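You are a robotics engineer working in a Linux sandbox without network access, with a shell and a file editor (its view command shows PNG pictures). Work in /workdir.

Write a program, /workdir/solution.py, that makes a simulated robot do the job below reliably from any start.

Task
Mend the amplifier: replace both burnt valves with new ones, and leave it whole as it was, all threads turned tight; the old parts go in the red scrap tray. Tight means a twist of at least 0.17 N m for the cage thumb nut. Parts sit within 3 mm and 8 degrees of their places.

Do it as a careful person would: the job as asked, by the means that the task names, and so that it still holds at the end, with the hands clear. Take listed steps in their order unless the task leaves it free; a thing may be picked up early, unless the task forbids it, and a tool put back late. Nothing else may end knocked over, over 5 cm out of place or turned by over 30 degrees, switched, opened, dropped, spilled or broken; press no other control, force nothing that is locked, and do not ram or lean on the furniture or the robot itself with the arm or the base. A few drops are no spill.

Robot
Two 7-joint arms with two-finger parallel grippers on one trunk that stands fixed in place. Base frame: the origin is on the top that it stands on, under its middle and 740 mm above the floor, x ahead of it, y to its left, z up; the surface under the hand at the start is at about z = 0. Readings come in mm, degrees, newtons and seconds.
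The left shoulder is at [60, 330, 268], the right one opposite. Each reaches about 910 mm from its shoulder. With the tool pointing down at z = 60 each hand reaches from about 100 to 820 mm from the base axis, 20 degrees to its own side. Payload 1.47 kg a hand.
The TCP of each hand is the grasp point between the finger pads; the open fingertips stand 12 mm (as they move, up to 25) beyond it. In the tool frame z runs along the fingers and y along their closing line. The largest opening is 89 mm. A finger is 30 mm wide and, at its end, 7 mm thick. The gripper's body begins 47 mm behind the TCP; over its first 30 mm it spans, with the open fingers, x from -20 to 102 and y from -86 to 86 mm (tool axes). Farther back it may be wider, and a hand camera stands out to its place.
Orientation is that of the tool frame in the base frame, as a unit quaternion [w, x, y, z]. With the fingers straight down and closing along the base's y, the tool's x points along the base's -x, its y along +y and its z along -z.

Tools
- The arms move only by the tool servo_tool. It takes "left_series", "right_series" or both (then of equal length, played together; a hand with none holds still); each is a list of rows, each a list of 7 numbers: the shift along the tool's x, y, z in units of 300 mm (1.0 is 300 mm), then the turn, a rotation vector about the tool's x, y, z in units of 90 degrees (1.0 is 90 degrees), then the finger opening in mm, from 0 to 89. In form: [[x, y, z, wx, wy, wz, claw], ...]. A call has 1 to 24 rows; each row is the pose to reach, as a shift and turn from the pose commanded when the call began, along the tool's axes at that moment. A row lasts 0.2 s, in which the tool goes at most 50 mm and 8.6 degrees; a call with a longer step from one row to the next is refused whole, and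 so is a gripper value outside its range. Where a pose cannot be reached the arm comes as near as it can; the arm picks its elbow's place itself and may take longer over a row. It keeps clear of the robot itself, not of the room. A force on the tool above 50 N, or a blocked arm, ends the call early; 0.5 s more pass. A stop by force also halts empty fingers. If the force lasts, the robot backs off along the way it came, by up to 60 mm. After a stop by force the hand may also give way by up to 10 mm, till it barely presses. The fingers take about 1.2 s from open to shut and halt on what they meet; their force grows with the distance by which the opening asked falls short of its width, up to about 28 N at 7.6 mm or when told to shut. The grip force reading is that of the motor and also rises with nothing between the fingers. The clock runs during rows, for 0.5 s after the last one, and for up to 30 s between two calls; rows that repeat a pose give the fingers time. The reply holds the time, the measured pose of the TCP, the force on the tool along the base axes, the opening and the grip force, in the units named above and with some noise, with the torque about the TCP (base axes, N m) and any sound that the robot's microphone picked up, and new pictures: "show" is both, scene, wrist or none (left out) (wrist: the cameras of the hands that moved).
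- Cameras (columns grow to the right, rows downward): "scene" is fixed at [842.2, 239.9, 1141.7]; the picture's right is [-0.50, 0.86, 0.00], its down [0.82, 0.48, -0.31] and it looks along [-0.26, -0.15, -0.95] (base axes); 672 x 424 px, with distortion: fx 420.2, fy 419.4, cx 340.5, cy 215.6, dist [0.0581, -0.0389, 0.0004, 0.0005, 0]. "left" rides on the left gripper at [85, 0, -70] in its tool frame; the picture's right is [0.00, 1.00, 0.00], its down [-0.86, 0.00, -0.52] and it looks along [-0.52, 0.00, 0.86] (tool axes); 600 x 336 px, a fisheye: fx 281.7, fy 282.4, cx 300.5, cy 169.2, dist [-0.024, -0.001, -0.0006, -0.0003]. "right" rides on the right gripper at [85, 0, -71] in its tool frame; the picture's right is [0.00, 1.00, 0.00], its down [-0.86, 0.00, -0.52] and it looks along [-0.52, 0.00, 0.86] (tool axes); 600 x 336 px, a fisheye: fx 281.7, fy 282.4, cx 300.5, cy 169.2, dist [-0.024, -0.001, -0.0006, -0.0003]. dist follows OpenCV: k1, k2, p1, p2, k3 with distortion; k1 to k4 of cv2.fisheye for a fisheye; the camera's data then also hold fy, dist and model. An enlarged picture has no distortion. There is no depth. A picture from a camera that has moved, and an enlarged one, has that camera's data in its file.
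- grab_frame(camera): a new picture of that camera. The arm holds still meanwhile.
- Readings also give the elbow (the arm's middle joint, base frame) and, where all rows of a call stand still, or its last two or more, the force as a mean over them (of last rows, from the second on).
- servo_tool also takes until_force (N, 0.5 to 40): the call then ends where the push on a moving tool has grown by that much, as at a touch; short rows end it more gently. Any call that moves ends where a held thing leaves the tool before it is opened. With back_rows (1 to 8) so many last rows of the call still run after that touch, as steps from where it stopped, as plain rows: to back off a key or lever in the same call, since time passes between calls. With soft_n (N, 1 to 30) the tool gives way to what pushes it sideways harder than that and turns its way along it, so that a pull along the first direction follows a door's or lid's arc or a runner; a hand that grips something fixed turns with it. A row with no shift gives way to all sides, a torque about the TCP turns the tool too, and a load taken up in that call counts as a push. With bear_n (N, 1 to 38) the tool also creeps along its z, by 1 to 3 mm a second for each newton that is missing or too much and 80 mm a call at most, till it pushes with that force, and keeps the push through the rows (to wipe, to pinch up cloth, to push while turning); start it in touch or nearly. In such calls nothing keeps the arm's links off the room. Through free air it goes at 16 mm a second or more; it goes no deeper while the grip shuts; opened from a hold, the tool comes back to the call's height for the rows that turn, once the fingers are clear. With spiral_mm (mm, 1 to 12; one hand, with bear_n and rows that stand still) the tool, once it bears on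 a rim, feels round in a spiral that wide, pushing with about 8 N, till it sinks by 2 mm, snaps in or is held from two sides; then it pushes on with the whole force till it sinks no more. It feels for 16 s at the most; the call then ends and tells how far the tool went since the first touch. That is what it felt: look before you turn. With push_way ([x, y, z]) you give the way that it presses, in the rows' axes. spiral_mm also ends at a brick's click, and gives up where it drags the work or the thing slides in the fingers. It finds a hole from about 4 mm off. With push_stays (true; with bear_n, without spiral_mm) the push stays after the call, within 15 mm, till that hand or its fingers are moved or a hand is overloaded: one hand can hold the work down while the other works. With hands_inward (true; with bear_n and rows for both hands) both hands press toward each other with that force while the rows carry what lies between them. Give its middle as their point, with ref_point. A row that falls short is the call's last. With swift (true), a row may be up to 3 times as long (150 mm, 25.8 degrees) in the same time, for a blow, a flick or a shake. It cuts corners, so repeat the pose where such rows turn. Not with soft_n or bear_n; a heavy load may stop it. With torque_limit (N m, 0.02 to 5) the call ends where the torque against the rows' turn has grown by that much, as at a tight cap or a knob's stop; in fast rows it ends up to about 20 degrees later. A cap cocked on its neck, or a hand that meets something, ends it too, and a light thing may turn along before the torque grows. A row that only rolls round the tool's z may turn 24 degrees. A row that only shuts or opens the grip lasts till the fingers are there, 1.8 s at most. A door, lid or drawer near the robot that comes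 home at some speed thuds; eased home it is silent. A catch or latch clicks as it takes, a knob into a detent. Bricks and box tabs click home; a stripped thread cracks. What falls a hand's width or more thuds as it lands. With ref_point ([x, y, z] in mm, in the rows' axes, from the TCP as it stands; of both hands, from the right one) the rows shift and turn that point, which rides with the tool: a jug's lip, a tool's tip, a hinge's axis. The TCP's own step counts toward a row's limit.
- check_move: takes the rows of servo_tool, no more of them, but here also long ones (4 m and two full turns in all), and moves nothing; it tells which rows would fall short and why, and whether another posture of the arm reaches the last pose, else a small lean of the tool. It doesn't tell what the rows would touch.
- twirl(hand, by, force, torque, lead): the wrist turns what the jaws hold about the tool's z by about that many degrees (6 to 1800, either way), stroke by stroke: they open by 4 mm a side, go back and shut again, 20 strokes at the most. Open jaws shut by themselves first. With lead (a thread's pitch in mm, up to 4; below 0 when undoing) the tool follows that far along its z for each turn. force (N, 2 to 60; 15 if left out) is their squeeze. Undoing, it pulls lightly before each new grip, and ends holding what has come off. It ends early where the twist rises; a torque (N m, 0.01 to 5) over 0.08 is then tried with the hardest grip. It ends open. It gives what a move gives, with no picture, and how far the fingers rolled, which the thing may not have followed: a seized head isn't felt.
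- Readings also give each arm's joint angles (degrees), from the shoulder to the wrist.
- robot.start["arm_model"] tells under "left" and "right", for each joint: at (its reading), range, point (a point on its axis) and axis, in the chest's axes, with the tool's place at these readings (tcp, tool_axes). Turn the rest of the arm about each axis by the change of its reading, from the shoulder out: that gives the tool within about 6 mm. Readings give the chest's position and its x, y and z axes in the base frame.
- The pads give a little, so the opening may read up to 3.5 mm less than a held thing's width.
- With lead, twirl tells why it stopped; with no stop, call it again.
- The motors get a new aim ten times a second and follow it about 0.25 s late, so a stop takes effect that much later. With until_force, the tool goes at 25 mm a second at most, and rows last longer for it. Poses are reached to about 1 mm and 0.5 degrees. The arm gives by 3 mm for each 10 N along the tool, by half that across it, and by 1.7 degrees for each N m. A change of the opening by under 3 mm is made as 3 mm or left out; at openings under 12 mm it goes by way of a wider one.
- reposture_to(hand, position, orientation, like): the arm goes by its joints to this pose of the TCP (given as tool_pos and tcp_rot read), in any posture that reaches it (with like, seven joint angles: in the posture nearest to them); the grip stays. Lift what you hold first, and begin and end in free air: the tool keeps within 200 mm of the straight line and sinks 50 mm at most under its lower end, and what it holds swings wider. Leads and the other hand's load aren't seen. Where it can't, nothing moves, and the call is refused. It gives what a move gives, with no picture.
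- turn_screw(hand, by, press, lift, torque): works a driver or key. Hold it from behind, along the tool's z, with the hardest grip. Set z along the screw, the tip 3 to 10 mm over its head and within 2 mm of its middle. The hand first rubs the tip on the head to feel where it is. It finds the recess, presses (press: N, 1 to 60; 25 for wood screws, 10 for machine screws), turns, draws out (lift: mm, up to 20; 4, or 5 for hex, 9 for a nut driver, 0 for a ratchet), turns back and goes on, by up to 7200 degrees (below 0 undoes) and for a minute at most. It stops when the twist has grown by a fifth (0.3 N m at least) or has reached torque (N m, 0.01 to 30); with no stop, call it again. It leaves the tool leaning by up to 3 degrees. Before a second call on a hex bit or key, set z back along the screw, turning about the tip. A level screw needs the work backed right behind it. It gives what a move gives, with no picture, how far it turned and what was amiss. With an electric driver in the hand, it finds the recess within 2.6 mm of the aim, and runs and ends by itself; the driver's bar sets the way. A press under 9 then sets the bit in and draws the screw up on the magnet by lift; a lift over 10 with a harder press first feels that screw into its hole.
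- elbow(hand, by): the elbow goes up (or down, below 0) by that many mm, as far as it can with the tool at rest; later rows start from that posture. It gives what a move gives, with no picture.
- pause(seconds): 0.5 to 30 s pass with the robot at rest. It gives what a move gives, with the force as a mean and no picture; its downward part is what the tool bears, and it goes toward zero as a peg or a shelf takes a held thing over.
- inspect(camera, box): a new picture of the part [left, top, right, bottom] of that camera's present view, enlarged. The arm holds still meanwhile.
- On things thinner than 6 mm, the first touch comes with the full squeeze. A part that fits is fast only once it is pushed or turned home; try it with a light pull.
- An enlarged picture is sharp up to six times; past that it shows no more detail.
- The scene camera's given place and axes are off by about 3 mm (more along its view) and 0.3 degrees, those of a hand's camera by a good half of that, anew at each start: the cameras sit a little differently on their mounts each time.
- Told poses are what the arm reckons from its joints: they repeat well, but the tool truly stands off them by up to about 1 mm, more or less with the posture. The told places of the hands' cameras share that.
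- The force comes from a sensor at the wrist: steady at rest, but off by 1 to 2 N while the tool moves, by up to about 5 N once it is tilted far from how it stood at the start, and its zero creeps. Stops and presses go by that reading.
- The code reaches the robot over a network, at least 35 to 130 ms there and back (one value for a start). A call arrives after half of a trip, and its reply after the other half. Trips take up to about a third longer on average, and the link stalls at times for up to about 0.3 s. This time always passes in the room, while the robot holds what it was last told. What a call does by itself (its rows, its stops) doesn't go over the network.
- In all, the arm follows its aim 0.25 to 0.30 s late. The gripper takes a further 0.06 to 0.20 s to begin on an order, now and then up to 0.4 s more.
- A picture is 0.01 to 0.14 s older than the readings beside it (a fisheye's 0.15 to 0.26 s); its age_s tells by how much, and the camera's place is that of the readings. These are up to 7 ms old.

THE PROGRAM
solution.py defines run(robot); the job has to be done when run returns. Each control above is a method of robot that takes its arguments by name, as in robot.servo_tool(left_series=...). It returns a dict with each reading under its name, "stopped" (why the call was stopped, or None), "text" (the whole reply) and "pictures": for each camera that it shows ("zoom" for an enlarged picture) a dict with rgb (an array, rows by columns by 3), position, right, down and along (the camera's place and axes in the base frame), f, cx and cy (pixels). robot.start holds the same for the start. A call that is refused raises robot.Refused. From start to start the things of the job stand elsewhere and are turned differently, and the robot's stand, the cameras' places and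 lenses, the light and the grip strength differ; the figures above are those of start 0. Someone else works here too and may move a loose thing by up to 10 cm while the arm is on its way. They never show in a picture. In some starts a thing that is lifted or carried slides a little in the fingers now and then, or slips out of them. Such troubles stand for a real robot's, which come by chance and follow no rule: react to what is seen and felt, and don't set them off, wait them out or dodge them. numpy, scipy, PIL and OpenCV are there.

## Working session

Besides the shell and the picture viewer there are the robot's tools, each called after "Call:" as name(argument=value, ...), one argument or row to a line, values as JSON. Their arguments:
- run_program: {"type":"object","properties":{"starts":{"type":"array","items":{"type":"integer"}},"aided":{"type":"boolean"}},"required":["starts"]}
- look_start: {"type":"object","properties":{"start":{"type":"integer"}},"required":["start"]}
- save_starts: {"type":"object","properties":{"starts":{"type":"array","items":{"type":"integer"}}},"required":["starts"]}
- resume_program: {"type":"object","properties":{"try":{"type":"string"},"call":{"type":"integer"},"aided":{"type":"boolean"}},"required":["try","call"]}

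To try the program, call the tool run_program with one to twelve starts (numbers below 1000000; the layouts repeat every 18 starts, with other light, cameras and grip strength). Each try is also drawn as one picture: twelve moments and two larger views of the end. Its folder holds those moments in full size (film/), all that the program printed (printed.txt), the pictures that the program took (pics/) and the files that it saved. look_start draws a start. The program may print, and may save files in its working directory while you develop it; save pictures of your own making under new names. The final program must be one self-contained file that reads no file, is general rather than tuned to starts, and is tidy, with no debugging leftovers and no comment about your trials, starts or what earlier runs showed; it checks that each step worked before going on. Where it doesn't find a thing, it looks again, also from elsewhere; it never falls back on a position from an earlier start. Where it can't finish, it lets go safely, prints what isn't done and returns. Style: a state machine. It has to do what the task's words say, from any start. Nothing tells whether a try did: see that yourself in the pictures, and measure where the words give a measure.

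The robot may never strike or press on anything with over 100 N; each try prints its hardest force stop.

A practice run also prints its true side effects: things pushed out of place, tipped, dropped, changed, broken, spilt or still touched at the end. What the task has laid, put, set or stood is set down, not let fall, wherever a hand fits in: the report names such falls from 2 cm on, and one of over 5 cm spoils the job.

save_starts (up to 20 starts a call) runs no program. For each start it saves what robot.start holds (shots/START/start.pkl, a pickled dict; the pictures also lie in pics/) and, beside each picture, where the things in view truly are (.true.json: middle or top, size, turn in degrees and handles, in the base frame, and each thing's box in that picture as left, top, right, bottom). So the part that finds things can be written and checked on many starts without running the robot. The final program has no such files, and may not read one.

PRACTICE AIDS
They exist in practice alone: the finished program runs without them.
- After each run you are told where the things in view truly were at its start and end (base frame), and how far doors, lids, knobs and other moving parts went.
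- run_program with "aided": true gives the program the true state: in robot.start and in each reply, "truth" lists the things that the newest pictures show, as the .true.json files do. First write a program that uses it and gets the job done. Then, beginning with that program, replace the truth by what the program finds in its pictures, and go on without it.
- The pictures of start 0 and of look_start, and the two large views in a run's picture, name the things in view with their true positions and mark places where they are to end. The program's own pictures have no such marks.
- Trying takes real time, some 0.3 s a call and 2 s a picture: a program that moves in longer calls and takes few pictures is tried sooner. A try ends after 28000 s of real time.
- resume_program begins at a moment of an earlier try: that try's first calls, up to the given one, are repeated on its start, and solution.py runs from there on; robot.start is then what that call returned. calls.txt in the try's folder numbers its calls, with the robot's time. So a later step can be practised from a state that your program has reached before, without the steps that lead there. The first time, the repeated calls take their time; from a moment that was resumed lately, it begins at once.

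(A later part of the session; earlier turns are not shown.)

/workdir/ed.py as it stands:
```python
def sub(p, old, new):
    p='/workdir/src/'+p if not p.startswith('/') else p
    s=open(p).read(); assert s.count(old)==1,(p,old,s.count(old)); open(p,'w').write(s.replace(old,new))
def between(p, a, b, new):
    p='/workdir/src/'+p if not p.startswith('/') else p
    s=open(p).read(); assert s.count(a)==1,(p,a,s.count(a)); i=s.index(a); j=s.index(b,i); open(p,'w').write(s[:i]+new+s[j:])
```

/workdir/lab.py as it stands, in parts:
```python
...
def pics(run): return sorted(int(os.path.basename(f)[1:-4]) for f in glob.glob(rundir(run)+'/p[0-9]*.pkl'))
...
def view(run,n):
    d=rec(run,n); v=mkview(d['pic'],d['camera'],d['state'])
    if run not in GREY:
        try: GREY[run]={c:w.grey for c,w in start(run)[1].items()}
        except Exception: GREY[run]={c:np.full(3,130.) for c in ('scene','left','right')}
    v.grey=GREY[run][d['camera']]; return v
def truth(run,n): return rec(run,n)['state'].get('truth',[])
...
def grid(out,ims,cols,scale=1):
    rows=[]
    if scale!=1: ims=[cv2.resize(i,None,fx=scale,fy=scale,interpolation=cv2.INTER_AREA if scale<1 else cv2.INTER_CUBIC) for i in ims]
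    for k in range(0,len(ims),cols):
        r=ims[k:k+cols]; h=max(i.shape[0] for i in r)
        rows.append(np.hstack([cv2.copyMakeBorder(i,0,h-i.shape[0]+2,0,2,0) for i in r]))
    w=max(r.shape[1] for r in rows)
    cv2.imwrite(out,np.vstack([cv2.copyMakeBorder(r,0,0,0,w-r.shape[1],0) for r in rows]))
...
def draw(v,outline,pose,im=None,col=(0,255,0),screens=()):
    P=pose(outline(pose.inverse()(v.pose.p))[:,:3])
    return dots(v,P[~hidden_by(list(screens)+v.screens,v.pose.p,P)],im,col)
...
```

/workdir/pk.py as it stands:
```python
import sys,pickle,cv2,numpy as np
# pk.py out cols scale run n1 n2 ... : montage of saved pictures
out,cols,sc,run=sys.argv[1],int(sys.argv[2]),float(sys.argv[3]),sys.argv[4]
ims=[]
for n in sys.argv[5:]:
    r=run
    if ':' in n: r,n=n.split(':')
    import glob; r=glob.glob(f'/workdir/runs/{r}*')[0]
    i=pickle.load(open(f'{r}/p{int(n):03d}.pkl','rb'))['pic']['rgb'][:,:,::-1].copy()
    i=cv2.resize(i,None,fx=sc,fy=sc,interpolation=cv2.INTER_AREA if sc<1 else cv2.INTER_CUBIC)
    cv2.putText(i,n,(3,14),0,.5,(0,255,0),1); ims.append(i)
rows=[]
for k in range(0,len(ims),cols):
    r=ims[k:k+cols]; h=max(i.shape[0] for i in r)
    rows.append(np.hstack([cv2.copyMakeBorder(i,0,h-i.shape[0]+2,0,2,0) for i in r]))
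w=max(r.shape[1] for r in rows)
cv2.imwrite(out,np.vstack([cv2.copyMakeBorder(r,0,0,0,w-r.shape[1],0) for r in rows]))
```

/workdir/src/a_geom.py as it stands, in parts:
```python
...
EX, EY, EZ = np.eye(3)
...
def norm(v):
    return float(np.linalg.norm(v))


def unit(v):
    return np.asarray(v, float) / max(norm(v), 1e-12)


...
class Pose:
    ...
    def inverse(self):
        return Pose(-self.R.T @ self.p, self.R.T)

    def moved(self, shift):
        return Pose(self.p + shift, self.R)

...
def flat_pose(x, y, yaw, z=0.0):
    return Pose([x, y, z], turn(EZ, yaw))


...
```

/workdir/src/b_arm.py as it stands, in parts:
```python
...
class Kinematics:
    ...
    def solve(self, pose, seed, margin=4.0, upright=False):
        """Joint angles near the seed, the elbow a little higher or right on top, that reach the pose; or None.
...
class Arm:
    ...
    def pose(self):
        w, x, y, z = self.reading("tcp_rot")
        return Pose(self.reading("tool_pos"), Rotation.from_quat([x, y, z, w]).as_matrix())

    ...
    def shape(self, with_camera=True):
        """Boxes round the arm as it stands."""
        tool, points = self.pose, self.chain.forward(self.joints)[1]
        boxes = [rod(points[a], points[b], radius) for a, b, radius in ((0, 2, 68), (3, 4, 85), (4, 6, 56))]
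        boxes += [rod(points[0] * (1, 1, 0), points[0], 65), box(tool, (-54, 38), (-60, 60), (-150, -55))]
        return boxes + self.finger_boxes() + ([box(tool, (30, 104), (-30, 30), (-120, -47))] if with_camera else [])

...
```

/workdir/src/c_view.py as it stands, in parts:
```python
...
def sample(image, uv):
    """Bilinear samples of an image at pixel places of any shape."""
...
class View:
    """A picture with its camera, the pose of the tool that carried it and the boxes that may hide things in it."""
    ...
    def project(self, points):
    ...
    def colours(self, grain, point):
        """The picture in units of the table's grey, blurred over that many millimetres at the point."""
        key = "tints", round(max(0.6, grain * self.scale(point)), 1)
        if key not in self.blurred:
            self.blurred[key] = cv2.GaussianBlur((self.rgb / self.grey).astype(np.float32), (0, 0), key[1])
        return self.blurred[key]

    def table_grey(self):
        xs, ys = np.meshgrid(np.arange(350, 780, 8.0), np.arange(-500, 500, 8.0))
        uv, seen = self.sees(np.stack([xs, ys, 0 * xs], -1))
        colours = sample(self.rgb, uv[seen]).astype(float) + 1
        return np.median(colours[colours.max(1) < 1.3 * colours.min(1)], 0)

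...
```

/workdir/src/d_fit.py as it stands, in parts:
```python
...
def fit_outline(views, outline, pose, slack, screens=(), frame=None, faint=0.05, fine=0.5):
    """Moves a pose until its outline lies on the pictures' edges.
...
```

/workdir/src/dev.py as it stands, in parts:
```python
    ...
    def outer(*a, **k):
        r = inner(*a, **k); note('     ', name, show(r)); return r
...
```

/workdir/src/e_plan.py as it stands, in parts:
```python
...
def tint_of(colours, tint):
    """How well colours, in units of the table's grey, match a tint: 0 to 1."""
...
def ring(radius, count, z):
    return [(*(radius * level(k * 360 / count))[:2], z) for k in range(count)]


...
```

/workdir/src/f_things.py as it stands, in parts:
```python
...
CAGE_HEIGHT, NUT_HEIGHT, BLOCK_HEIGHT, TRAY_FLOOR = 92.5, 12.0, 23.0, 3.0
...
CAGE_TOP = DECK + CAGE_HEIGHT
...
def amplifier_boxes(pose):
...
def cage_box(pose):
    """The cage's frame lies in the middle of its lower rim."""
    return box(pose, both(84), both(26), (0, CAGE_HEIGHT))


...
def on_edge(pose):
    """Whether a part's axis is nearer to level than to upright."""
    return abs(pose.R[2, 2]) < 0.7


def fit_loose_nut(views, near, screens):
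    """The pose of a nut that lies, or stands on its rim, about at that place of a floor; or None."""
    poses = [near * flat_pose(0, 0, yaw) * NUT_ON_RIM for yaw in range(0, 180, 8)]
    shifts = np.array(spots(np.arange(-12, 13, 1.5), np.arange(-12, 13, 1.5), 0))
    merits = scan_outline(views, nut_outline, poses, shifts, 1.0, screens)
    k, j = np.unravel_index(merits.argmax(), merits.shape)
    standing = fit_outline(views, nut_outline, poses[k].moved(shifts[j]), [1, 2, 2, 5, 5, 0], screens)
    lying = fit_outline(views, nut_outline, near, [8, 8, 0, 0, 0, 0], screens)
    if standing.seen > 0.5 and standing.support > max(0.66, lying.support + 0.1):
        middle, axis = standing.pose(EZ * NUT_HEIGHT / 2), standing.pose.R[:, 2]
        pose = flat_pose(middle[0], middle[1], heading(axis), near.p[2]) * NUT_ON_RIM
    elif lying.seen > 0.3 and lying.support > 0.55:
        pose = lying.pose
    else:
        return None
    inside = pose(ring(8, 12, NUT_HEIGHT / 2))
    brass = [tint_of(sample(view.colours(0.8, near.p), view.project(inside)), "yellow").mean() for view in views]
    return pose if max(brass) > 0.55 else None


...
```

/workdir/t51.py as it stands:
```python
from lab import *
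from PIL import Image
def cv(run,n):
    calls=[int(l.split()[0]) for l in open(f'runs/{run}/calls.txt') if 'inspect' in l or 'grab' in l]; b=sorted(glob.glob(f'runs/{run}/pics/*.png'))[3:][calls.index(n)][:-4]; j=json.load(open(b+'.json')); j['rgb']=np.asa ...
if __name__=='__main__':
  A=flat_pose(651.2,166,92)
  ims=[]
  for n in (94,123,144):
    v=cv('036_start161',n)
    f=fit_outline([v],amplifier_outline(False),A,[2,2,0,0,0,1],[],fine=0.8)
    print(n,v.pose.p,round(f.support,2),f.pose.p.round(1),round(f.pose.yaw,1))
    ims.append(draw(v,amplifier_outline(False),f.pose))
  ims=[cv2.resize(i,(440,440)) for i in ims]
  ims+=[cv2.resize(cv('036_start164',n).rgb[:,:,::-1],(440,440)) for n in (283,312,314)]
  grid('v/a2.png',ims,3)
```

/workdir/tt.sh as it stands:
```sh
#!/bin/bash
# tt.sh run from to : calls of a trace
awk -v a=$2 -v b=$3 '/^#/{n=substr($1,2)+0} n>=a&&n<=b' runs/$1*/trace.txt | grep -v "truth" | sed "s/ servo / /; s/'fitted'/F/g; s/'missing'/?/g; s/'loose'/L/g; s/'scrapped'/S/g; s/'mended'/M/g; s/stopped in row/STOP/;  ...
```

```bash
cd /workdir; export OMP_NUM_THREADS=1; cat > cpk.py <<'E'
# cpk.py out cols size run:call ... : montage of a clean run's pictures
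import sys; from t51 import *
out,cols,size=sys.argv[1],int(sys.argv[2]),int(sys.argv[3]); ims=[]
for a in sys.argv[4:]:
    run,ns=a.split(':')
    for n in ns.split(','):
        im=cv(run,int(n)).rgb[:,:,::-1]; im=cv2.resize(im,(size,int(size*im.shape[0]/im.shape[1])),interpolation=cv2.INTER_AREA)
        cv2.putText(im,f'{run[-3:]}:{n}',(3,14),0,.45,(0,255,0),1); ims.append(im)
grid(out,ims,cols)
E
python3 cpk.py v/b1.png 6 215 037_start182:67,82,85,87,89,92,94,96,98,100,102,104 037_start174:74,80,93,96,99,104,106,108,110,112,114,116; grep -v servo runs/037_start179/calls.txt | awk '{printf "%s(%d) ", $1,$2}' | cut -c500-; sed -n '66,72p' runs/037_start182/calls.txt | tr '\n' ';';  sed -n '74,86p' runs/037_start174/calls.txt | tr '\n' ';'
```

```text
483) 252(488) 254(490) 256(492) 265(509) 266(509) 269(511) 281(527) 283(529) 289(539) 296(552) 298(557) 306(569) 307(569) 333(638) 335(644) 344(658) 345(658) 372(727) 
66 176.4 s servo_tool;67 176.5 s inspect;68 178.6 s servo_tool;69 179.8 s servo_tool;70 180.8 s servo_tool;71 183.7 s servo_tool;72 185.6 s reposture_to;74 195.4 s inspect;75 196.3 s servo_tool;76 199.5 s servo_tool;77 201.1 s servo_tool;78 202.6 s servo_tool;79 204.2 s servo_tool;80 204.2 s inspect;81 209.6 s servo_tool;82 211.0 s servo_tool;83 212.0 s servo_tool;84 215.9 s servo_tool;85 217.3 s reposture_to;86 219.4 s servo_tool;
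```

View /workdir/v/b1.png

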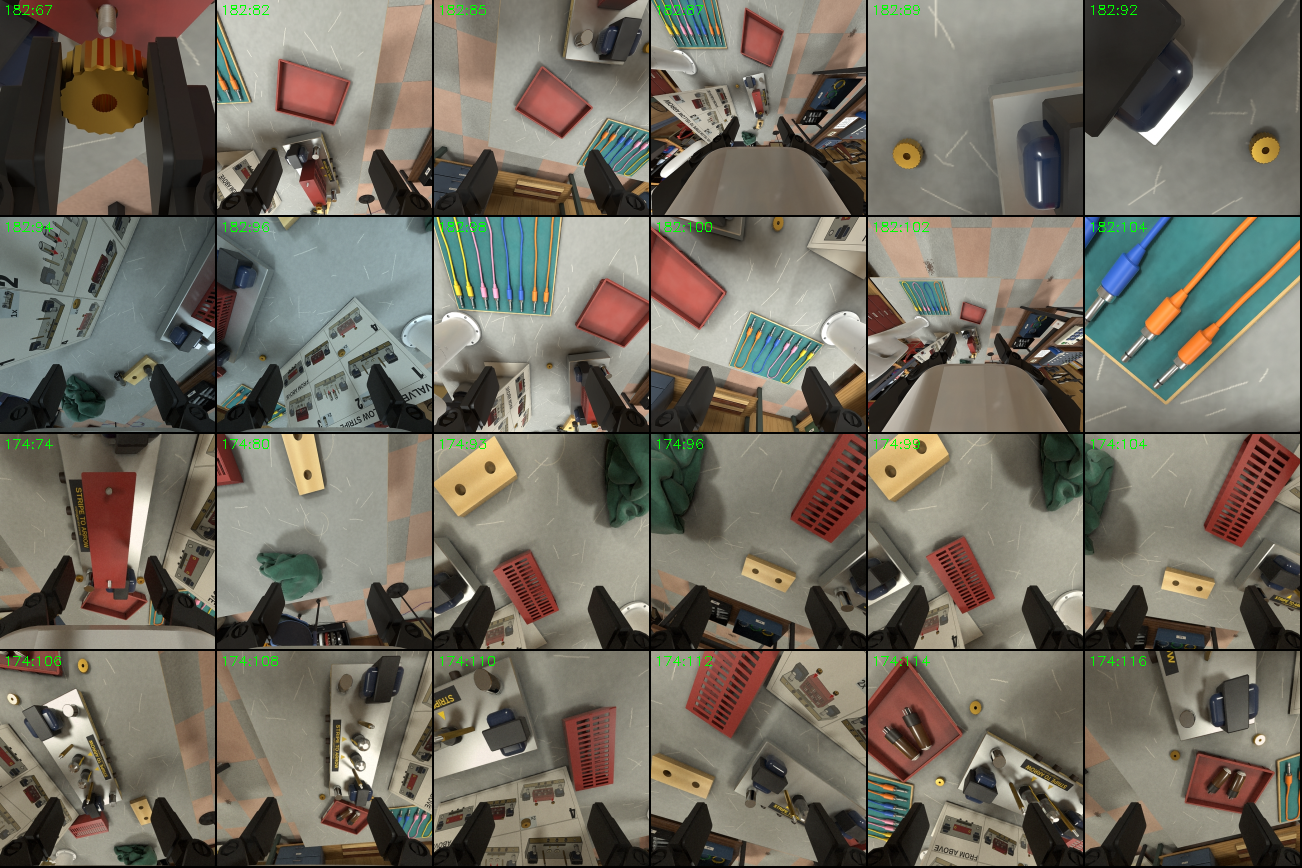

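```bash
cd /workdir; export OMP_NUM_THREADS=1; sed -i "s#sorted(glob.glob(f'runs/{run}/pics/\*.png'))#sorted(glob.glob(f'runs/{run}/pics/*.png'),key=lambda f:int(os.path.basename(f).split('_')[0]))#" t51.py; grep inspect runs/037_start179/calls.txt | awk '{printf "%s(%d) ", $1,$2}' | cut -c230-; python3 cpk.py v/b2.png 6 215 037_start182:67,82,85,87,89,92,94,96,98,100,102,104 037_start174:80,96,99,104,106,108 037_start179:281,283,289,296,298,372
```

```text
1) 142(304) 144(310) 153(324) 156(327) 159(335) 172(359) 174(362) 176(366) 183(378) 186(383) 188(385) 190(387) 200(409) 203(411) 215(427) 218(433) 226(445) 228(447) 230(452) 238(463) 240(466) 242(471) 249(483) 252(488) 254(490) 256(492) 266(509) 269(511) 281(527) 283(529) 289(539) 296(552) 298(557) 306(569) 307(569) 333(638) 335(644) 344(658) 345(658) 372(727) 
```

View /workdir/v/b2.png

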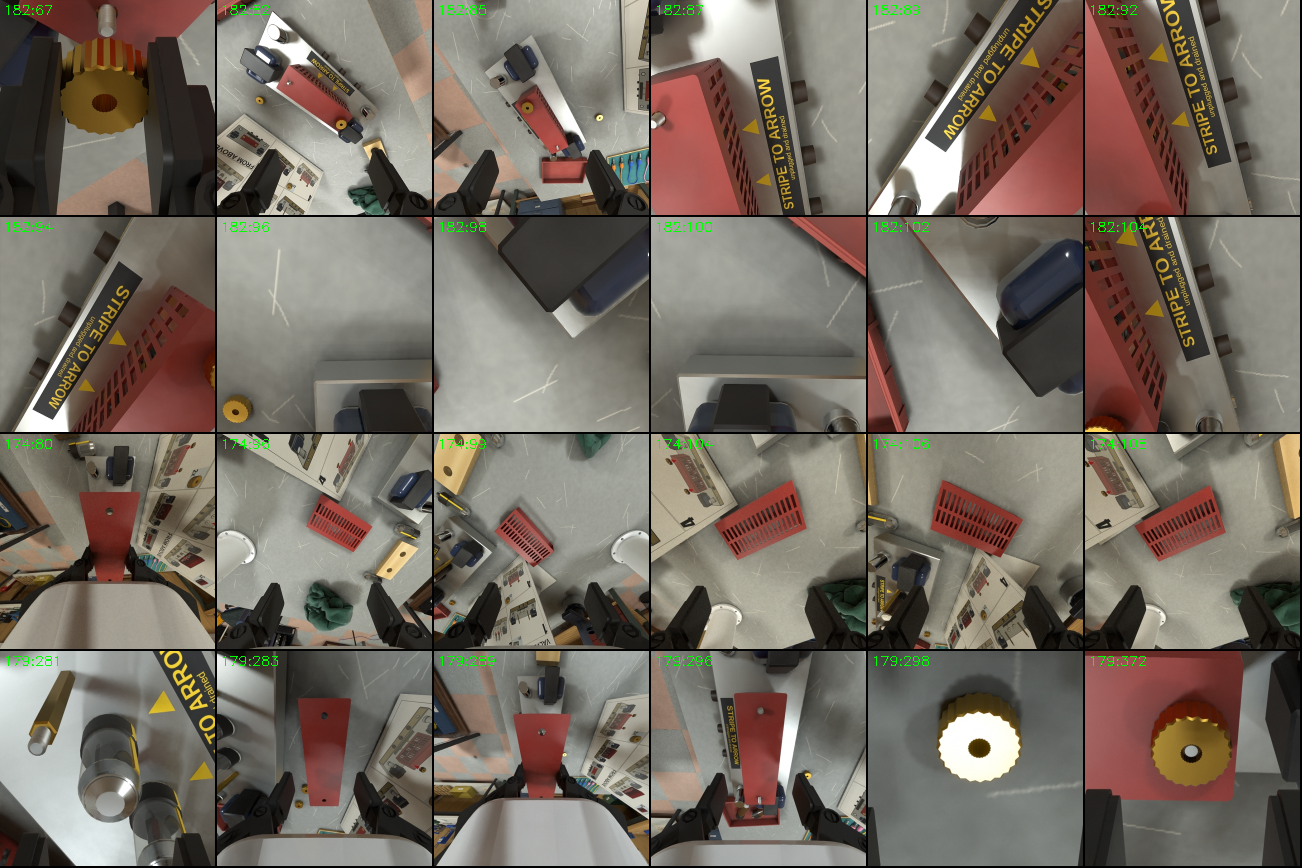

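```bash
cd /workdir; export OMP_NUM_THREADS=1
python3 cpk.py v/b3.png 7 185 037_start182:106,108,110,112,114,116,118,123,126,128,131,132,135,137,139,141,143,145,147,149,151 2>&1 | tail -1; python3 cpk.py v/b3.png 7 185 037_start182:106,108,110,112,114,116,118,123,132,135,137,139,141,143; sed -n '136,175p' src/f_things.py
```

```text
ValueError: 131 is not in list
def post_outline(eye):
    """The stud with the pillar under it, which shows while the cage is off."""
    pillar = lathe_edges([(-70, 4.6), (-4, 4.6)], eye, 0, 3.0)
    return np.vstack([stud_outline(eye), pillar[np.abs(pillar[:, 5]) > 0.5]])


def cage_outline(eye):
    holes = [round_edge(vec(x, 0, CAGE_HEIGHT), 3.7, 0, 24) for x in both(POST_X)]
    return np.vstack(holes + [oblong_edge(-84, 84, -26, 26, CAGE_HEIGHT, 0, 3)])


def block_outline(eye):
    return np.vstack([oblong_edge(-75, 75, -35, 35, BLOCK_HEIGHT, -1, 4)]
                     + [round_edge(vec(x, 0, BLOCK_HEIGHT), 10.5, 1, 16) for x in both(HOLE_X)])


def tray_outline(eye):
    return oblong_edge(-75, 75, -100, 100, 30, 0, 10)


# A valve's frame lies in its middle, z toward its top, x toward its stripe.
VALVE_TIP, VALVE_BASE, VALVE_TOP = -44.0, -20.0, 44.0
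STANDING_HEIGHT, SEATED_HEIGHT = 54.0, 84.0
# Heights on a valve, how far to either side, the tint and its weight.
VALVE_TINTS = [((-26, -20, -14), 10, "black", 3), ((-38,), 1, "dark", 1), ((2, 10, 18), 6, "dark", 1),
               ((10, 18, 36), 8, "black", -1), ((-56, -62), 4, "dark", -1)]


def valve_outline(eye):
    toward = unit(eye * (1, 1, 0))
    base = lathe_edges([(-30.2, 15.8), (-10.5, 15.8)], eye, 1)
    glass = lathe_edges([(-7, 14.3), (29, 14.3), (39, 12.2), (40.7, 12.1), (44.6, 6)], eye, 0, 2.0)
    rings = np.vstack([round_edge(EZ * z, r, 0, 40) for z, r in ((-10, 15.2), (27, 12.5), (40.7, 12.0))])
    rows = [base[(base[:, 2] < -10.6) | (base[:, 6:9] @ toward > -4)], glass[glass[:, 2] > -6.9],
            rings[rings[:, 6:9] @ toward > 0.3]]
    if eye[2] > VALVE_TOP + 0.3 * math.hypot(eye[0], eye[1]):
        rows.append(round_edge(EZ * 44.6, 6, 0, 24))
    if eye[2] < 0.5 * math.hypot(eye[0], eye[1]):
        spigot = lathe_edges([(-43.7, 3.4), (-40, 3.9)], eye, 1, 1.0)
        rows.append(spigot[spigot[:, 2] < -40.5])
```

View /workdir/v/b3.png

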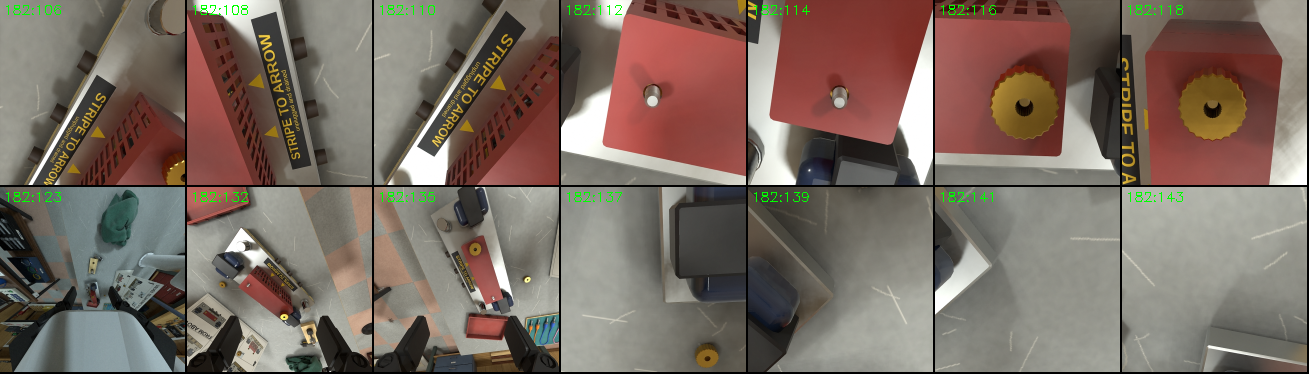

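```bash
cd /workdir; export OMP_NUM_THREADS=1; cat src/e_plan.py | sed -n 1,79p; sed -n '/^    def colours/,/^class Camera/p' src/c_view.py;  sed -n '/^class Camera/,$p' src/c_view.py
```

```text
# ---------------------------------------------------------------- finding things by their colours
# A pattern is a list of (points, tint, weight): where on a thing that tint shows, or, with a weight below 0, does not.

def tint_of(colours, tint):
    """How well colours, in units of the table's grey, match a tint: 0 to 1."""
    r, g, b = np.moveaxis(colours + 0.03, -1, 0)
    light, warm, cool = (r + g + b) / 3, r / g, b / g
    if tint == "red":
        return ramp(warm, 1.3, 1.55) * ramp(cool, 0.7, 0.85)
    if tint == "wood":
        return ramp(-cool, -0.93, -0.85) * ramp(-warm, -1.45, -1.3) * ramp(light, 0.6, 0.9)
    if tint == "yellow":
        return ramp(-cool, -0.75, -0.55) * ramp(warm, 0.95, 1.08) * ramp(-warm, -1.7, -1.45)
    if tint == "dark":
        return ramp(-light, -0.8, -0.45) * ramp(-warm, -1.5, -1.3) * ramp(warm, 0.6, 0.75)
    if tint == "black":
        return ramp(-light, -0.75, -0.3) * ramp(-warm, -1.3, -1.15) * ramp(warm, 0.75, 0.88) * ramp(cool, 0.72, 0.88)
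    neutral = ramp(-np.hypot(warm - 1, cool - 1), -0.16, -0.09)
    return neutral * ramp(light, 0.5, 0.65) * (ramp(-light, -1.6, -1.35) if tint == "table" else 1)


def spots(xs, ys, z):
    return [(x, y, z) for x in xs for y in ys]


def ring(radius, count, z):
    return [(*(radius * level(k * 360 / count))[:2], z) for k in range(count)]


def both(*values):
    return [*values, *(-v for v in values)]


class Plan:
    """Pictures laid out on level planes over a part of the table."""

    def __init__(self, views, centre, half, step, hidden=()):
        self.step, self.centre, self.layers = step, vec(centre[0], centre[1], 0), {}
        self.half = np.ceil(np.broadcast_to(half, 2) / step).astype(int)
        self.pictures = [(view, view.colours(0.4 * step, self.centre), view.mask(hidden)) for view in views]

    def cells(self, z, rim=0):
        xs, ys = (np.arange(-n - rim, n + rim + 1) * self.step for n in self.half)
        return self.centre + np.stack([*np.meshgrid(xs, ys, indexing="ij"), np.full((len(xs), len(ys)), z)], -1)

    def tints(self, z, tint, rim=0):
        """For each picture: the tint's match at each cell, and whether the cell is in sight."""
        if (z, rim) not in self.layers:
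            cells = self.cells(z, rim)
            places = [view.project(cells) for view, _, _ in self.pictures]
            self.layers[z, rim] = [(sample(colours, uv), view.within(uv) & (sample(mask, uv) > 0))
                                   for (view, colours, mask), uv in zip(self.pictures, places)]
        return (np.array([tint_of(colours, tint) for colours, _ in self.layers[z, rim]]),
                np.array([seen for _, seen in self.layers[z, rim]]))

    def locate(self, pattern, yaws, count=1, apart=40.0):
        """The best places for a pattern: (merit from -1 to 1, pose) pairs."""
        probes = [(point, tint, weight / len(points)) for points, tint, weight in pattern for point in points]
        rim = math.ceil(max(math.hypot(x, y) for (x, y, _), _, _ in probes) / self.step)
        evidence = {}
        for z, tint in {(z, tint) for (_, _, z), tint, _ in probes}:
            match, seen = self.tints(z, tint, rim)
            evidence[z, tint] = (((2 * match - 1) * seen).sum(0) / np.maximum(seen.sum(0), 1)).astype(np.float32)
        nx, ny = 2 * self.half + 1
        merits = np.zeros((len(yaws), nx, ny), np.float32)
        for merit, yaw in zip(merits, yaws):
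            R = turn(EZ, yaw)
            for point, tint, weight in probes:
                i, j = rim + np.rint(R[:2] @ point / self.step).astype(int)
                merit += np.float32(weight) * evidence[point[2], tint][i:i + nx, j:j + ny]
        merits /= sum(abs(weight) for _, _, weight in pattern)
        best, cells, found = merits.max(0), self.cells(0.0), []
        for _ in range(count):
            i, j = np.unravel_index(best.argmax(), best.shape)
            found.append((float(best[i, j]), Pose(cells[i, j], turn(EZ, yaws[merits[:, i, j].argmax()]))))
            best[np.linalg.norm(cells - cells[i, j], axis=-1) < apart] = -1
        return found


    def colours(self, grain, point):
        """The picture in units of the table's grey, blurred over that many millimetres at the point."""
        key = "tints", round(max(0.6, grain * self.scale(point)), 1)
        if key not in self.blurred:
            self.blurred[key] = cv2.GaussianBlur((self.rgb / self.grey).astype(np.float32), (0, 0), key[1])
        return self.blurred[key]

    def table_grey(self):
        xs, ys = np.meshgrid(np.arange(350, 780, 8.0), np.arange(-500, 500, 8.0))
        uv, seen = self.sees(np.stack([xs, ys, 0 * xs], -1))
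        colours = sample(self.rgb, uv[seen]).astype(float) + 1
        return np.median(colours[colours.max(1) < 1.3 * colours.min(1)], 0)

    def scale(self, point):
        """Pixels to the millimetre at that point."""
        offset = point - self.pose.p
        return self.f[0] / (norm(offset) if self.model == "fisheye" else max(offset @ self.pose.R[:, 2], 1.0))

    def softened(self, blur):
        """The picture's logarithm, blurred, so that edges count by their contrast."""
        key = round(blur, 1)
        if key not in self.blurred:
            self.blurred[key] = cv2.GaussianBlur(np.log(self.rgb.astype(np.float32) + 20), (0, 0), key)
        return self.blurred[key]


class Camera:
class Camera:
    """The scene camera, or one that rides on an arm; error is how far it sits off its told place, in tool axes."""

    def __init__(self, link, name, arms):
        self.link, self.name, self.arms, self.arm = link, name, arms, arms.get(name)
        self.error, self.grey = np.zeros(3), None
        self.lens = self.view_of(link.latest["pictures"][name])
        self.grey = self.lens.grey = self.lens.table_grey()
        self.mount = self.arm.pose.inverse() * self.lens.pose if self.arm else None

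    def view_of(self, picture):
        screens = [box for arm in self.arms.values() for box in arm.shape(with_camera=arm is not self.arm)]
        view = View(picture, self.arm.pose if self.arm else None, screens, self.grey)
        return view.placed(view.pose.moved(view.tool.R @ self.error)) if self.arm else view

    def whole(self):
        return self.view_of(self.link.call("grab_frame", camera=self.name)["pictures"][self.name])

    def close_up(self, point, radius):
        """An enlarged picture of a ball round the point."""
        lens = self.lens.placed(self.arm.pose * self.mount) if self.arm else self.lens
        half = min(max(16.0, radius * lens.scale(point)), lens.size[0] / 2)
        middle = np.clip(lens.project(point), 16, lens.size - 16)
        box = np.r_[np.maximum(middle - half, 0), np.minimum(middle + half, lens.size)]
        return self.view_of(self.link.call("inspect", camera=self.name, box=[int(v) for v in box])["pictures"]["zoom"])

    def vantage(self, point, axes, distance, slant=18.0):
        """The tool's pose with these axes that shows the point from that far, clear of the fingers."""
        ray = vec(-math.sin(math.radians(slant)), 0, math.cos(math.radians(slant)))
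        return Pose(point - axes @ (self.mount.p + distance * ray), axes)
```

```bash
cd /workdir; export OMP_NUM_THREADS=1; cat >> t51.py <<'E'
def greys(run):
    out={}
    for c in ('left','right','scene'):
        j=json.load(open(f'runs/{run}/pics/000_{c}.json')); j['rgb']=np.asarray(Image.open(f'runs/{run}/pics/000_{c}.png').convert('RGB')); out[c]=View(j).table_grey()
    return out
def aim_at(V,z):
    return np.mean([v.pose.p+v.pose.R[:,2]*(z-v.pose.p[2])/v.pose.R[2,2] for v in V],0)
E
cat > t53.py <<'E'
from t51 import *
run='037_start182'; G=greys(run); A=flat_pose(562,87,102); scr=amplifier_boxes(A)+[cage_box(A.moved(EZ*50))]
V=[cv(run,n) for n in (108,110)]
for v in V: v.grey=G['left']
c=aim_at(V,68); print(c)
ims=[]
for dx,dy in ((0,0),(3,0),(-3,0),(0,3),(0,-3),(3,3),(-3,-3),(3,-3),(-3,3)):
    near=flat_pose(c[0]+dx,c[1]+dy,0,50)
    ly=fit_outline(V,nut_outline,near,[8,8,0,0,0,0],scr); p=fit_loose_nut(V,near,scr)
    br=None
    if p:
        br=[round(float(tint_of(sample(v.colours(0.8,near.p),v.project(p(ring(8,12,6)))),'yellow').mean()),2) for v in V]
        if not ims: ims=[draw(v,nut_outline,p) for v in V]
    print(dx,dy,round(ly.support,2),round(ly.seen,2),p and (p.p.round(),on_edge(p)),br)
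V=[cv(run,n) for n in (116,118)]
f=fit_outline(V,nut_outline,A*flat_pose(-68,0,0,CAGE_TOP+5),[2,2,7,0,0,0]); print('seated',f.support,f.pose.p)
V=[cv(run,n) for n in (112,114)]
f=fit_outline(V,nut_outline,A*flat_pose(68,0,0,CAGE_TOP+5),[2,2,7,0,0,0]); print('bare',f.support,f.pose.p)
if ims: grid('v/b4.png',ims,2,0.7)
E
python3 t53.py
```

```text
[585.8713895   88.59583028  68.        ]
0 0 0.0 0.0 None None
3 0 0.18 1.0 None None
-3 0 0.0 0.0 None None
0 3 0.0 0.0 None None
0 -3 0.0 0.0 None None
3 3 0.12 0.92 None None
-3 -3 0.0 0.0 None None
3 -3 0.18 1.0 None None
-3 3 0.0 0.0 None None
seated 0.8313253012048193 [576.01611426  19.62687785 150.65011613]
bare 0.11244979919678715 [546.66990627 156.10672134 151.16265167]
```

```bash
cd /workdir; export OMP_NUM_THREADS=1; cat >> t51.py <<'E'
def meet(V):
    M=[np.eye(3)-np.outer(v.pose.R[:,2],v.pose.R[:,2]) for v in V]
    return np.linalg.solve(sum(M),sum(m@v.pose.p for m,v in zip(M,V)))
E
cat > t53.py <<'E'
from t51 import *
run='037_start182'; G=greys(run); A=flat_pose(562,87,102); scr=amplifier_boxes(A)+[cage_box(A.moved(EZ*50))]
ims=[]
for pair in ((87,89),(92,94),(96,98),(100,102),(104,106),(108,110)):
  V=[cv(run,n) for n in pair]
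  for v in V: v.grey=G['left']
  c=meet(V); print(pair,c.round(), A.inverse()(c).round())
  floor=min((0,3,23,50,110,142.5),key=lambda f:abs(c[2]-18-f))
  for dx,dy in itertools.product((-3,0,3),(-3,0,3)):
    near=flat_pose(c[0]+dx,c[1]+dy,0,floor)
    p=fit_loose_nut(V,near,scr)
    if p:
        ly=fit_outline(V,nut_outline,p,[1,1,0,0,0,0],scr)
        br=[round(float(tint_of(sample(v.colours(0.8,near.p),v.project(p(ring(8,12,6)))),'yellow').mean()),2) for v in V]
        if not ims: ims=[draw(v,nut_outline,p) for v in V]
        print('  ',dx,dy,round(ly.support,2),round(ly.seen,2),(p.p.round(),on_edge(p)),br)
if ims: grid('v/b4.png',ims,2,0.7)
E
python3 t53.py
```

```text
(87, 89) [598. 127. 184.] [ 32. -44. 184.]
(92, 94) [613.  70. 184.] [-27. -47. 184.]
(96, 98) [454. 268. 134.] [200.  68. 134.]
(100, 102) [506. 274. 134.] [195.  16. 134.]
(104, 106) [630.  46. 184.] [-54. -58. 184.]
(108, 110) [613. 100. 185.] [  2. -53. 185.]
```

```bash
cd /workdir; export OMP_NUM_THREADS=1; cat >> t51.py <<'E'
def meet(V,d=230):
    return np.mean([v.pose.p+d*(math.sin(math.radians(16))*unit(v.pose.R[:,2]*(1,1,0))-math.cos(math.radians(16))*EZ) for v in V],0)
E
python3 t53.py
```

```text
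(87, 89) [598. 127.  68.] [ 32. -44.  68.]
(92, 94) [613.  70.  68.] [-27. -47.  68.]
(96, 98) [454. 268.  18.] [200.  68.  18.]
(100, 102) [506. 274.  18.] [195.  16.  18.]
(104, 106) [630.  46.  68.] [-54. -58.  68.]
(108, 110) [613. 100.  68.] [  2. -53.  68.]
   -3 0 0.72 1.0 (array([612., 104.,  62.]), np.True_) [0.45, 0.7]
   0 -3 0.68 1.0 (array([617.,  82.,  62.]), np.True_) [0.29, 0.62]
   0 0 0.72 1.0 (array([612., 104.,  62.]), np.True_) [0.45, 0.7]
   3 -3 0.68 1.0 (array([617.,  82.,  62.]), np.True_) [0.29, 0.62]
   3 0 0.72 1.0 (array([612., 104.,  62.]), np.True_) [0.45, 0.7]
   3 3 0.72 1.0 (array([612., 104.,  62.]), np.True_) [0.45, 0.7]
```

```bash
cd /workdir; export OMP_NUM_THREADS=1; grep -l fit_loose_nut t*.py; grep -h "fit see_loose nut\|fit fit_loose_nut" runs/0[23]*/trace.txt | wc -l; cat src/dev.py | sed -n 1,91p | cut -c1-220; sed -n '/^def load_ck/,/^def /p' lab.py
```

```text
t43.py
t53.py
79


# ---- development only
import time, pickle, os, json, sys, glob, io, traceback
_call = Link.call
def note(*a):
    with open('trace.txt', 'a') as f: print(*a, file=f)
def _traced(self, control, **k):
    t = time.time()
    r = _call(self, control, **k)
    self.n = getattr(self, 'n', 0) + 1
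    hs = [h for h in HANDS if h + '_series' in k or k.get('hand') == h]
    s = f"#{self.n} t={self.latest['time_s']:.1f} ({time.time()-t:.0f}r) {control[:5]}"
    for h in hs:
        L = self.latest
        s += f" {h[0]}[{len(k.get(h+'_series',[]))}] {L[h+'_tool_pos']} F{L[h+'_wrist_force']} T{L[h+'_wrist_torque']} op {L[h+'_opening']}/{L[h+'_grip_force']} j{[round(L[h+'_joint angles'][i]) for i in (0,1,2,6)]}".rep
    s += ''.join(f' {a}={b}' for a, b in k.items() if a in ('until_force', 'bear_n', 'spiral_mm', 'torque_limit'))
    ex = [l[:260] for l in r['text'].split('\n') if l and not l.startswith(('left_', 'right_', 'chest', 'time_s', 'left joints', 'right joints', 'truth'))]
    if control in ('inspect', 'grab_frame'):
        key = 'zoom' if control == 'inspect' else k['camera']
        s += ' ' + k['camera']; ex = []
        pickle.dump({'pic': r['pictures'][key], 'camera': k['camera'], 'error': {h: a.camera.error for h, a in JOB[0].scene.arms.items()},
                     'state': {a: b for a, b in self.latest.items() if a not in ('pictures', 'arm_model')}}, open(f'p{self.n:03d}.pkl', 'wb'))
    note(s, *[e.replace('the force on the tool changed by as much as was asked; the commanded pose now lies on the row\'s line, as far along as the tool got', 'FORCE') for e in ex])
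    return r
Link.call = _traced
JOB = []
def P(p): return f"{p.p.round(1).tolist()} yaw {p.yaw:.1f} z{p.R[:,2].round(3).tolist()}".replace(', ', ',')
_fit = fit_outline
def fit_outline(views, outline, pose, slack, *a, **k):
    f = _fit(views, outline, pose, slack, *a, **k)
    who = sys._getframe(1).f_code.co_name
    if who not in ('fit_loose_valve', '<genexpr>'):
        note(f"     fit {who} {outline.__name__} sup {f.support:.2f} seen {f.seen:.2f} moved {(f.pose.p-pose.p).round(1).tolist()} {pose.gap(f.pose)[1]:.1f}deg -> {P(f.pose)}")
    return f
def _logged(name, show):
    inner = globals()[name]
    def outer(*a, **k):
        r = inner(*a, **k); note('     ', name, show(r)); return r
    globals()[name] = outer
_logged('mount_error', lambda r: None if r is None else r.round(2))
_logged('stripe_turned', lambda r: f"{P(r[0])} clarity {r[1]:.2f}")
_logged('fit_loose_valve', lambda r: '0.00 None' if r is None else f"1.00 {P(r)}")
_logged('looks_burnt', str)
_likely = Room.likely_places
def _likely2(self, *a):
    r = _likely(self, *a); note('      likely', a[0], [p.p.round().astype(int).tolist() for p in r[:8]]); return r
Room.likely_places = _likely2
class _Pick(pickle.Pickler):
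    def persistent_id(self, o): return 'robot' if o is JOB[0].link.robot else None
    def reducer_override(self, o):
        if isinstance(o, type) and o.__name__ in ('Job', 'Link', 'Room', 'Hand', 'Part', 'Pose', 'Camera', 'View', 'Kinematics'):
            return eval, (f"__import__('builtins').LIB['{o.__name__}']",)
        return NotImplemented
def load_job(path, robot):
    import builtins; builtins.LIB = globals()
    class U(pickle.Unpickler):
        def persistent_load(self, i): return robot
    return U(open(path, 'rb')).load()
_step = Job.step
def _stepped(self, state):
    JOB[:] = [self]
    if state not in ('choose', 'use_load'):
        n = getattr(self.link, 'n', 0)
        for v in [self.scene.lens, self.left.camera.lens, self.right.camera.lens]: v.blurred = {}
        _Pick(open(f'ck_{n:03d}_{state}.pkl', 'wb')).dump((self, state))
        note(f'== {state} (call {n}) real {time.time()-T0:.0f}s', [p.state for p in self.room.parts])
        tr = [(t['name'][:9], t.get('centre'), t['yaw'], t.get('tilt')) for t in self.link.latest.get('truth', []) if t['name'] in ('new valve', 'cage thumb nut', 'valve cage', 'burnt valve', 'valve block')]
        if tr: note('     truth', str(tr).replace('.0', '').replace(', ', ','))
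    if state in STOP_AT and getattr(self.link, 'n', 0) > N0[0]: print('stopping at', state); return None
    k = sum(self.setbacks.values())
    nxt = _step(self, state)
    if sum(self.setbacks.values()) > k:
        note('!! SETBACK', state)
        if sum(self.setbacks.values()) - N0[1] >= MAX_SETBACKS: return None
    return nxt
Job.step = _stepped
T0 = time.time(); STOP_AT = (); RESUME = None; MAX_SETBACKS = 1; N0 = [0, 0]
_run = run
def run(robot):
    if not RESUME:
        pickle.dump(dict(robot.start), open('start.pkl', 'wb'))
        job, state = Job(robot), 'survey'
        while state:
            state = job.step(state); state = globals().get('HOOK', lambda j, s: s)(job, state)
        return
    job, state = load_job(glob.glob('/workdir/runs/' + RESUME + '*')[0], robot)
    job.link.snaps = 0; job.link.latest.update(robot.start); N0[:] = job.link.n, sum(job.setbacks.values()); JOB[:] = [job]
    state = globals().get('FIX', lambda j, s: s)(job, state)
    while state:
        state = job.step(state); state = globals().get('HOOK', lambda j, s: s)(job, state)
def load_ck(path):
    import builtins; builtins.LIB=globals()
    class U(pickle.Unpickler):
        def persistent_load(self,i): return None
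    return U(open(glob.glob('/workdir/runs/'+path+'*')[0],'rb')).load()
```

```bash
cd /workdir; export OMP_NUM_THREADS=1; cat > t54.py <<'E'
# all close looks for loose nuts in dev runs: measures for true and false finds
from t51 import *
import re
cases=[]
for d in sorted(glob.glob('runs/0[23]*/trace.txt')):
    run=d.split('/')[1]; L=open(d).read().split('\n'); seen=[]; last=None
    for l in L:
        m=re.match(r'#(\d+) .* inspe',l)
        if m: seen.append(int(m[1]))
        if re.search(r'fit (see_loose|fit_loose_nut) nut_outline',l) and last!=seen[-1]:
            last=seen[-1]; cases.append((run,seen[-2:]))
def measures(V,p,near):
    out=[]
    for grain,pts in ((0.8,ring(8,12,6)),(0.15,ring(5,12,6)+ring(8.5,18,6)+ring(7,12,9)+ring(7,12,3))):
        out.append([round(float(tint_of(sample(v.colours(grain,near.p),v.project(p(pts))),'yellow').mean()),2) for v in V])
    out.append([round(float(tint_of(sample(v.colours(0.15,near.p),v.project(p(pts))),'black').mean()),2) for v in V])
    return out
for run,ns in cases:
    V=[view(run,n) for n in ns]; c=meet(V); floor=min((0,3,23,50,110,142.5),key=lambda f:abs(c[2]-18-f)); near=flat_pose(c[0],c[1],0,floor)
    p=fit_loose_nut(V,near,[])
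    tr=[t['centre'] for t in truth(run,ns[-1]) if t['name']=='cage thumb nut' and norm((np.array(t['centre'])-c)[:2])<25]
    if p or tr: print(run,ns,'true' if tr else '-',p and (bool(on_edge(p)),round(fit_outline(V,nut_outline,p,[.5,.5,0,0,0,0]).support,2),measures(V,p,near)))
run='037_start182'; G=greys(run)
V=[cv(run,n) for n in (108,110)]
for v in V: v.grey=G['left']
for near in (flat_pose(613,100,0,50),flat_pose(613,97,0,50)):
    p=fit_loose_nut(V,near,[]); print('FALSE',p and measures(V,p,near))
E
python3 t54.py 2>&1 | tail -40
```

```text
025_start98 [57, 59] - (False, 0.59, [[1.0, 0.85], [1.0, 0.89], [0.0, 0.0]])
029_start114 [135, 137] true None
029_start114 [235, 237] true None
029_start118 [405, 407] true (True, 0.69, [[1.0, 0.6], [0.93, 0.69], [0.0, 0.0]])
029_start118 [421, 423] true (True, 0.74, [[1.0, 0.62], [0.95, 0.71], [0.0, 0.0]])
029_start118 [537, 539] true (True, 0.72, [[0.56, 1.0], [0.57, 0.93], [0.0, 0.0]])
029_start118 [553, 555] true (True, 0.76, [[0.61, 1.0], [0.54, 0.93], [0.0, 0.0]])
031_start118 [406, 408] true (True, 0.72, [[1.0, 0.76], [0.95, 0.74], [0.0, 0.0]])
031_start118 [453, 455] true (True, 0.74, [[1.0, 1.0], [1.0, 0.94], [0.0, 0.0]])
031_start118 [479, 481] true (False, 0.76, [[1.0, 1.0], [1.0, 1.0], [0.0, 0.0]])
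032_start124 [340, 342] true (False, 0.67, [[1.0, 0.25], [1.0, 0.2], [0.0, 0.0]])
035_start142 [63, 65] true None
035_start142 [339, 341] true None
035_start142 [368, 371] true (True, 0.72, [[0.94, 0.97], [0.96, 0.94], [0.0, 0.0]])
035_start142 [397, 399] true None
035_start143 [376, 378] true (False, 0.71, [[1.0, 0.16], [1.0, 0.14], [0.0, 0.0]])
FALSE [[0.45, 0.7], [0.38, 0.38], [0.57, 0.43]]
FALSE None
```

```bash
cd /workdir; export OMP_NUM_THREADS=1; python3 - <<'E'
from ed import *
sub('f_things.py','''    inside = pose(ring(8, 12, NUT_HEIGHT / 2))
    brass = [tint_of(sample(view.colours(0.8, near.p), view.project(inside)), "yellow").mean() for view in views]
    return pose if max(brass) > 0.55 else None''','''    inside = pose(ring(5, 12, 6) + ring(8.5, 18, 6) + ring(7, 12, 3) + ring(7, 12, 9))
    brass = [tint_of(sample(view.colours(0.15, near.p), view.project(inside)), "yellow").mean() for view in views]
    return pose if max(brass) > 0.6 else None''')
E
python3 pk.py v/b5.png 4 0.35 029_start114 135 137 235 237; python3 pk.py v/b6.png 6 0.35 035_start142 63 65 339 341 397 399; python3 -c "
import cv2,numpy as np
a,b=cv2.imread('v/b5.png'),cv2.imread('v/b6.png'); w=max(a.shape[1],b.shape[1])
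cv2.imwrite('v/b5.png',np.vstack([cv2.copyMakeBorder(i,0,0,0,w-i.shape[1],0) for i in (a,b)]))"
for x in "029_start114 137" "029_start114 237" "035_start142 65" "035_start142 341" "035_start142 399"; do set -- $x; ./tt.sh $1 $2 $2 140 | grep "fit \|==" | head -3; echo; done
```

```text
     fit see_loose nut_outline sup 0.10 seen 1.00 moved [2.1, -5.9, 0.0] 0.0deg -> [445.1,574.1,0.0] yaw -0.0 z[-0.0,-0.0,1.0]

     fit see_loose nut_outline sup 0.76 seen 1.00 moved [-3.1, 16.1, -0.0] 0.0deg -> [439.9,596.1,-0.0] yaw 0.0 z[-0.0,0.0,1.0]
== measure (call 237) real 1066s [L, L, F, F, F, ?, ?]

     fit fit_loose_nut nut_outline sup 0.87 seen 1.00 moved [-0.2, -0.7, 0.7] 2.1deg -> [477.7,226.2,12.5] yaw -70.0 z[-0.068,0.998,0.0]
     fit fit_loose_nut nut_outline sup 0.53 seen 0.97 moved [2.1, -4.2, 0.0] 0.0deg -> [480.8,230.2,0.0] yaw -0.0 z[0.0,-0.0,1.0]
== measure (call 65) real 333s [L, F, F, F, F, ?, ?]

     fit fit_loose_nut nut_outline sup 0.41 seen 1.00 moved [-0.6, -0.8, -2.1] 0.6deg -> [456.0,48.0,9.7] yaw 151.9 z[-0.878,0.478,-0.005]
     fit fit_loose_nut nut_outline sup 0.90 seen 1.00 moved [-0.5, -1.3, 0.0] 0.0deg -> [446.3,53.3,0.0] yaw -0.0 z[-0.0,-0.0,1.0]
== fetch_part (call 341) real 1409s [L, L, M, S, S, M, M]

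     fit fit_loose_nut nut_outline sup 0.39 seen 1.00 moved [0.1, -1.0, -0.2] 6.3deg -> [440.7,42.2,11.6] yaw 31.6 z[0.855,0.508,-0.107]
     fit fit_loose_nut nut_outline sup 0.93 seen 1.00 moved [0.7, -0.5, 0.0] 0.0deg -> [441.8,43.0,0.0] yaw 0.0 z[0.0,-0.0,1.0]
== fetch_part (call 399) real 1570s [L, L, M, S, S, M, M]
```

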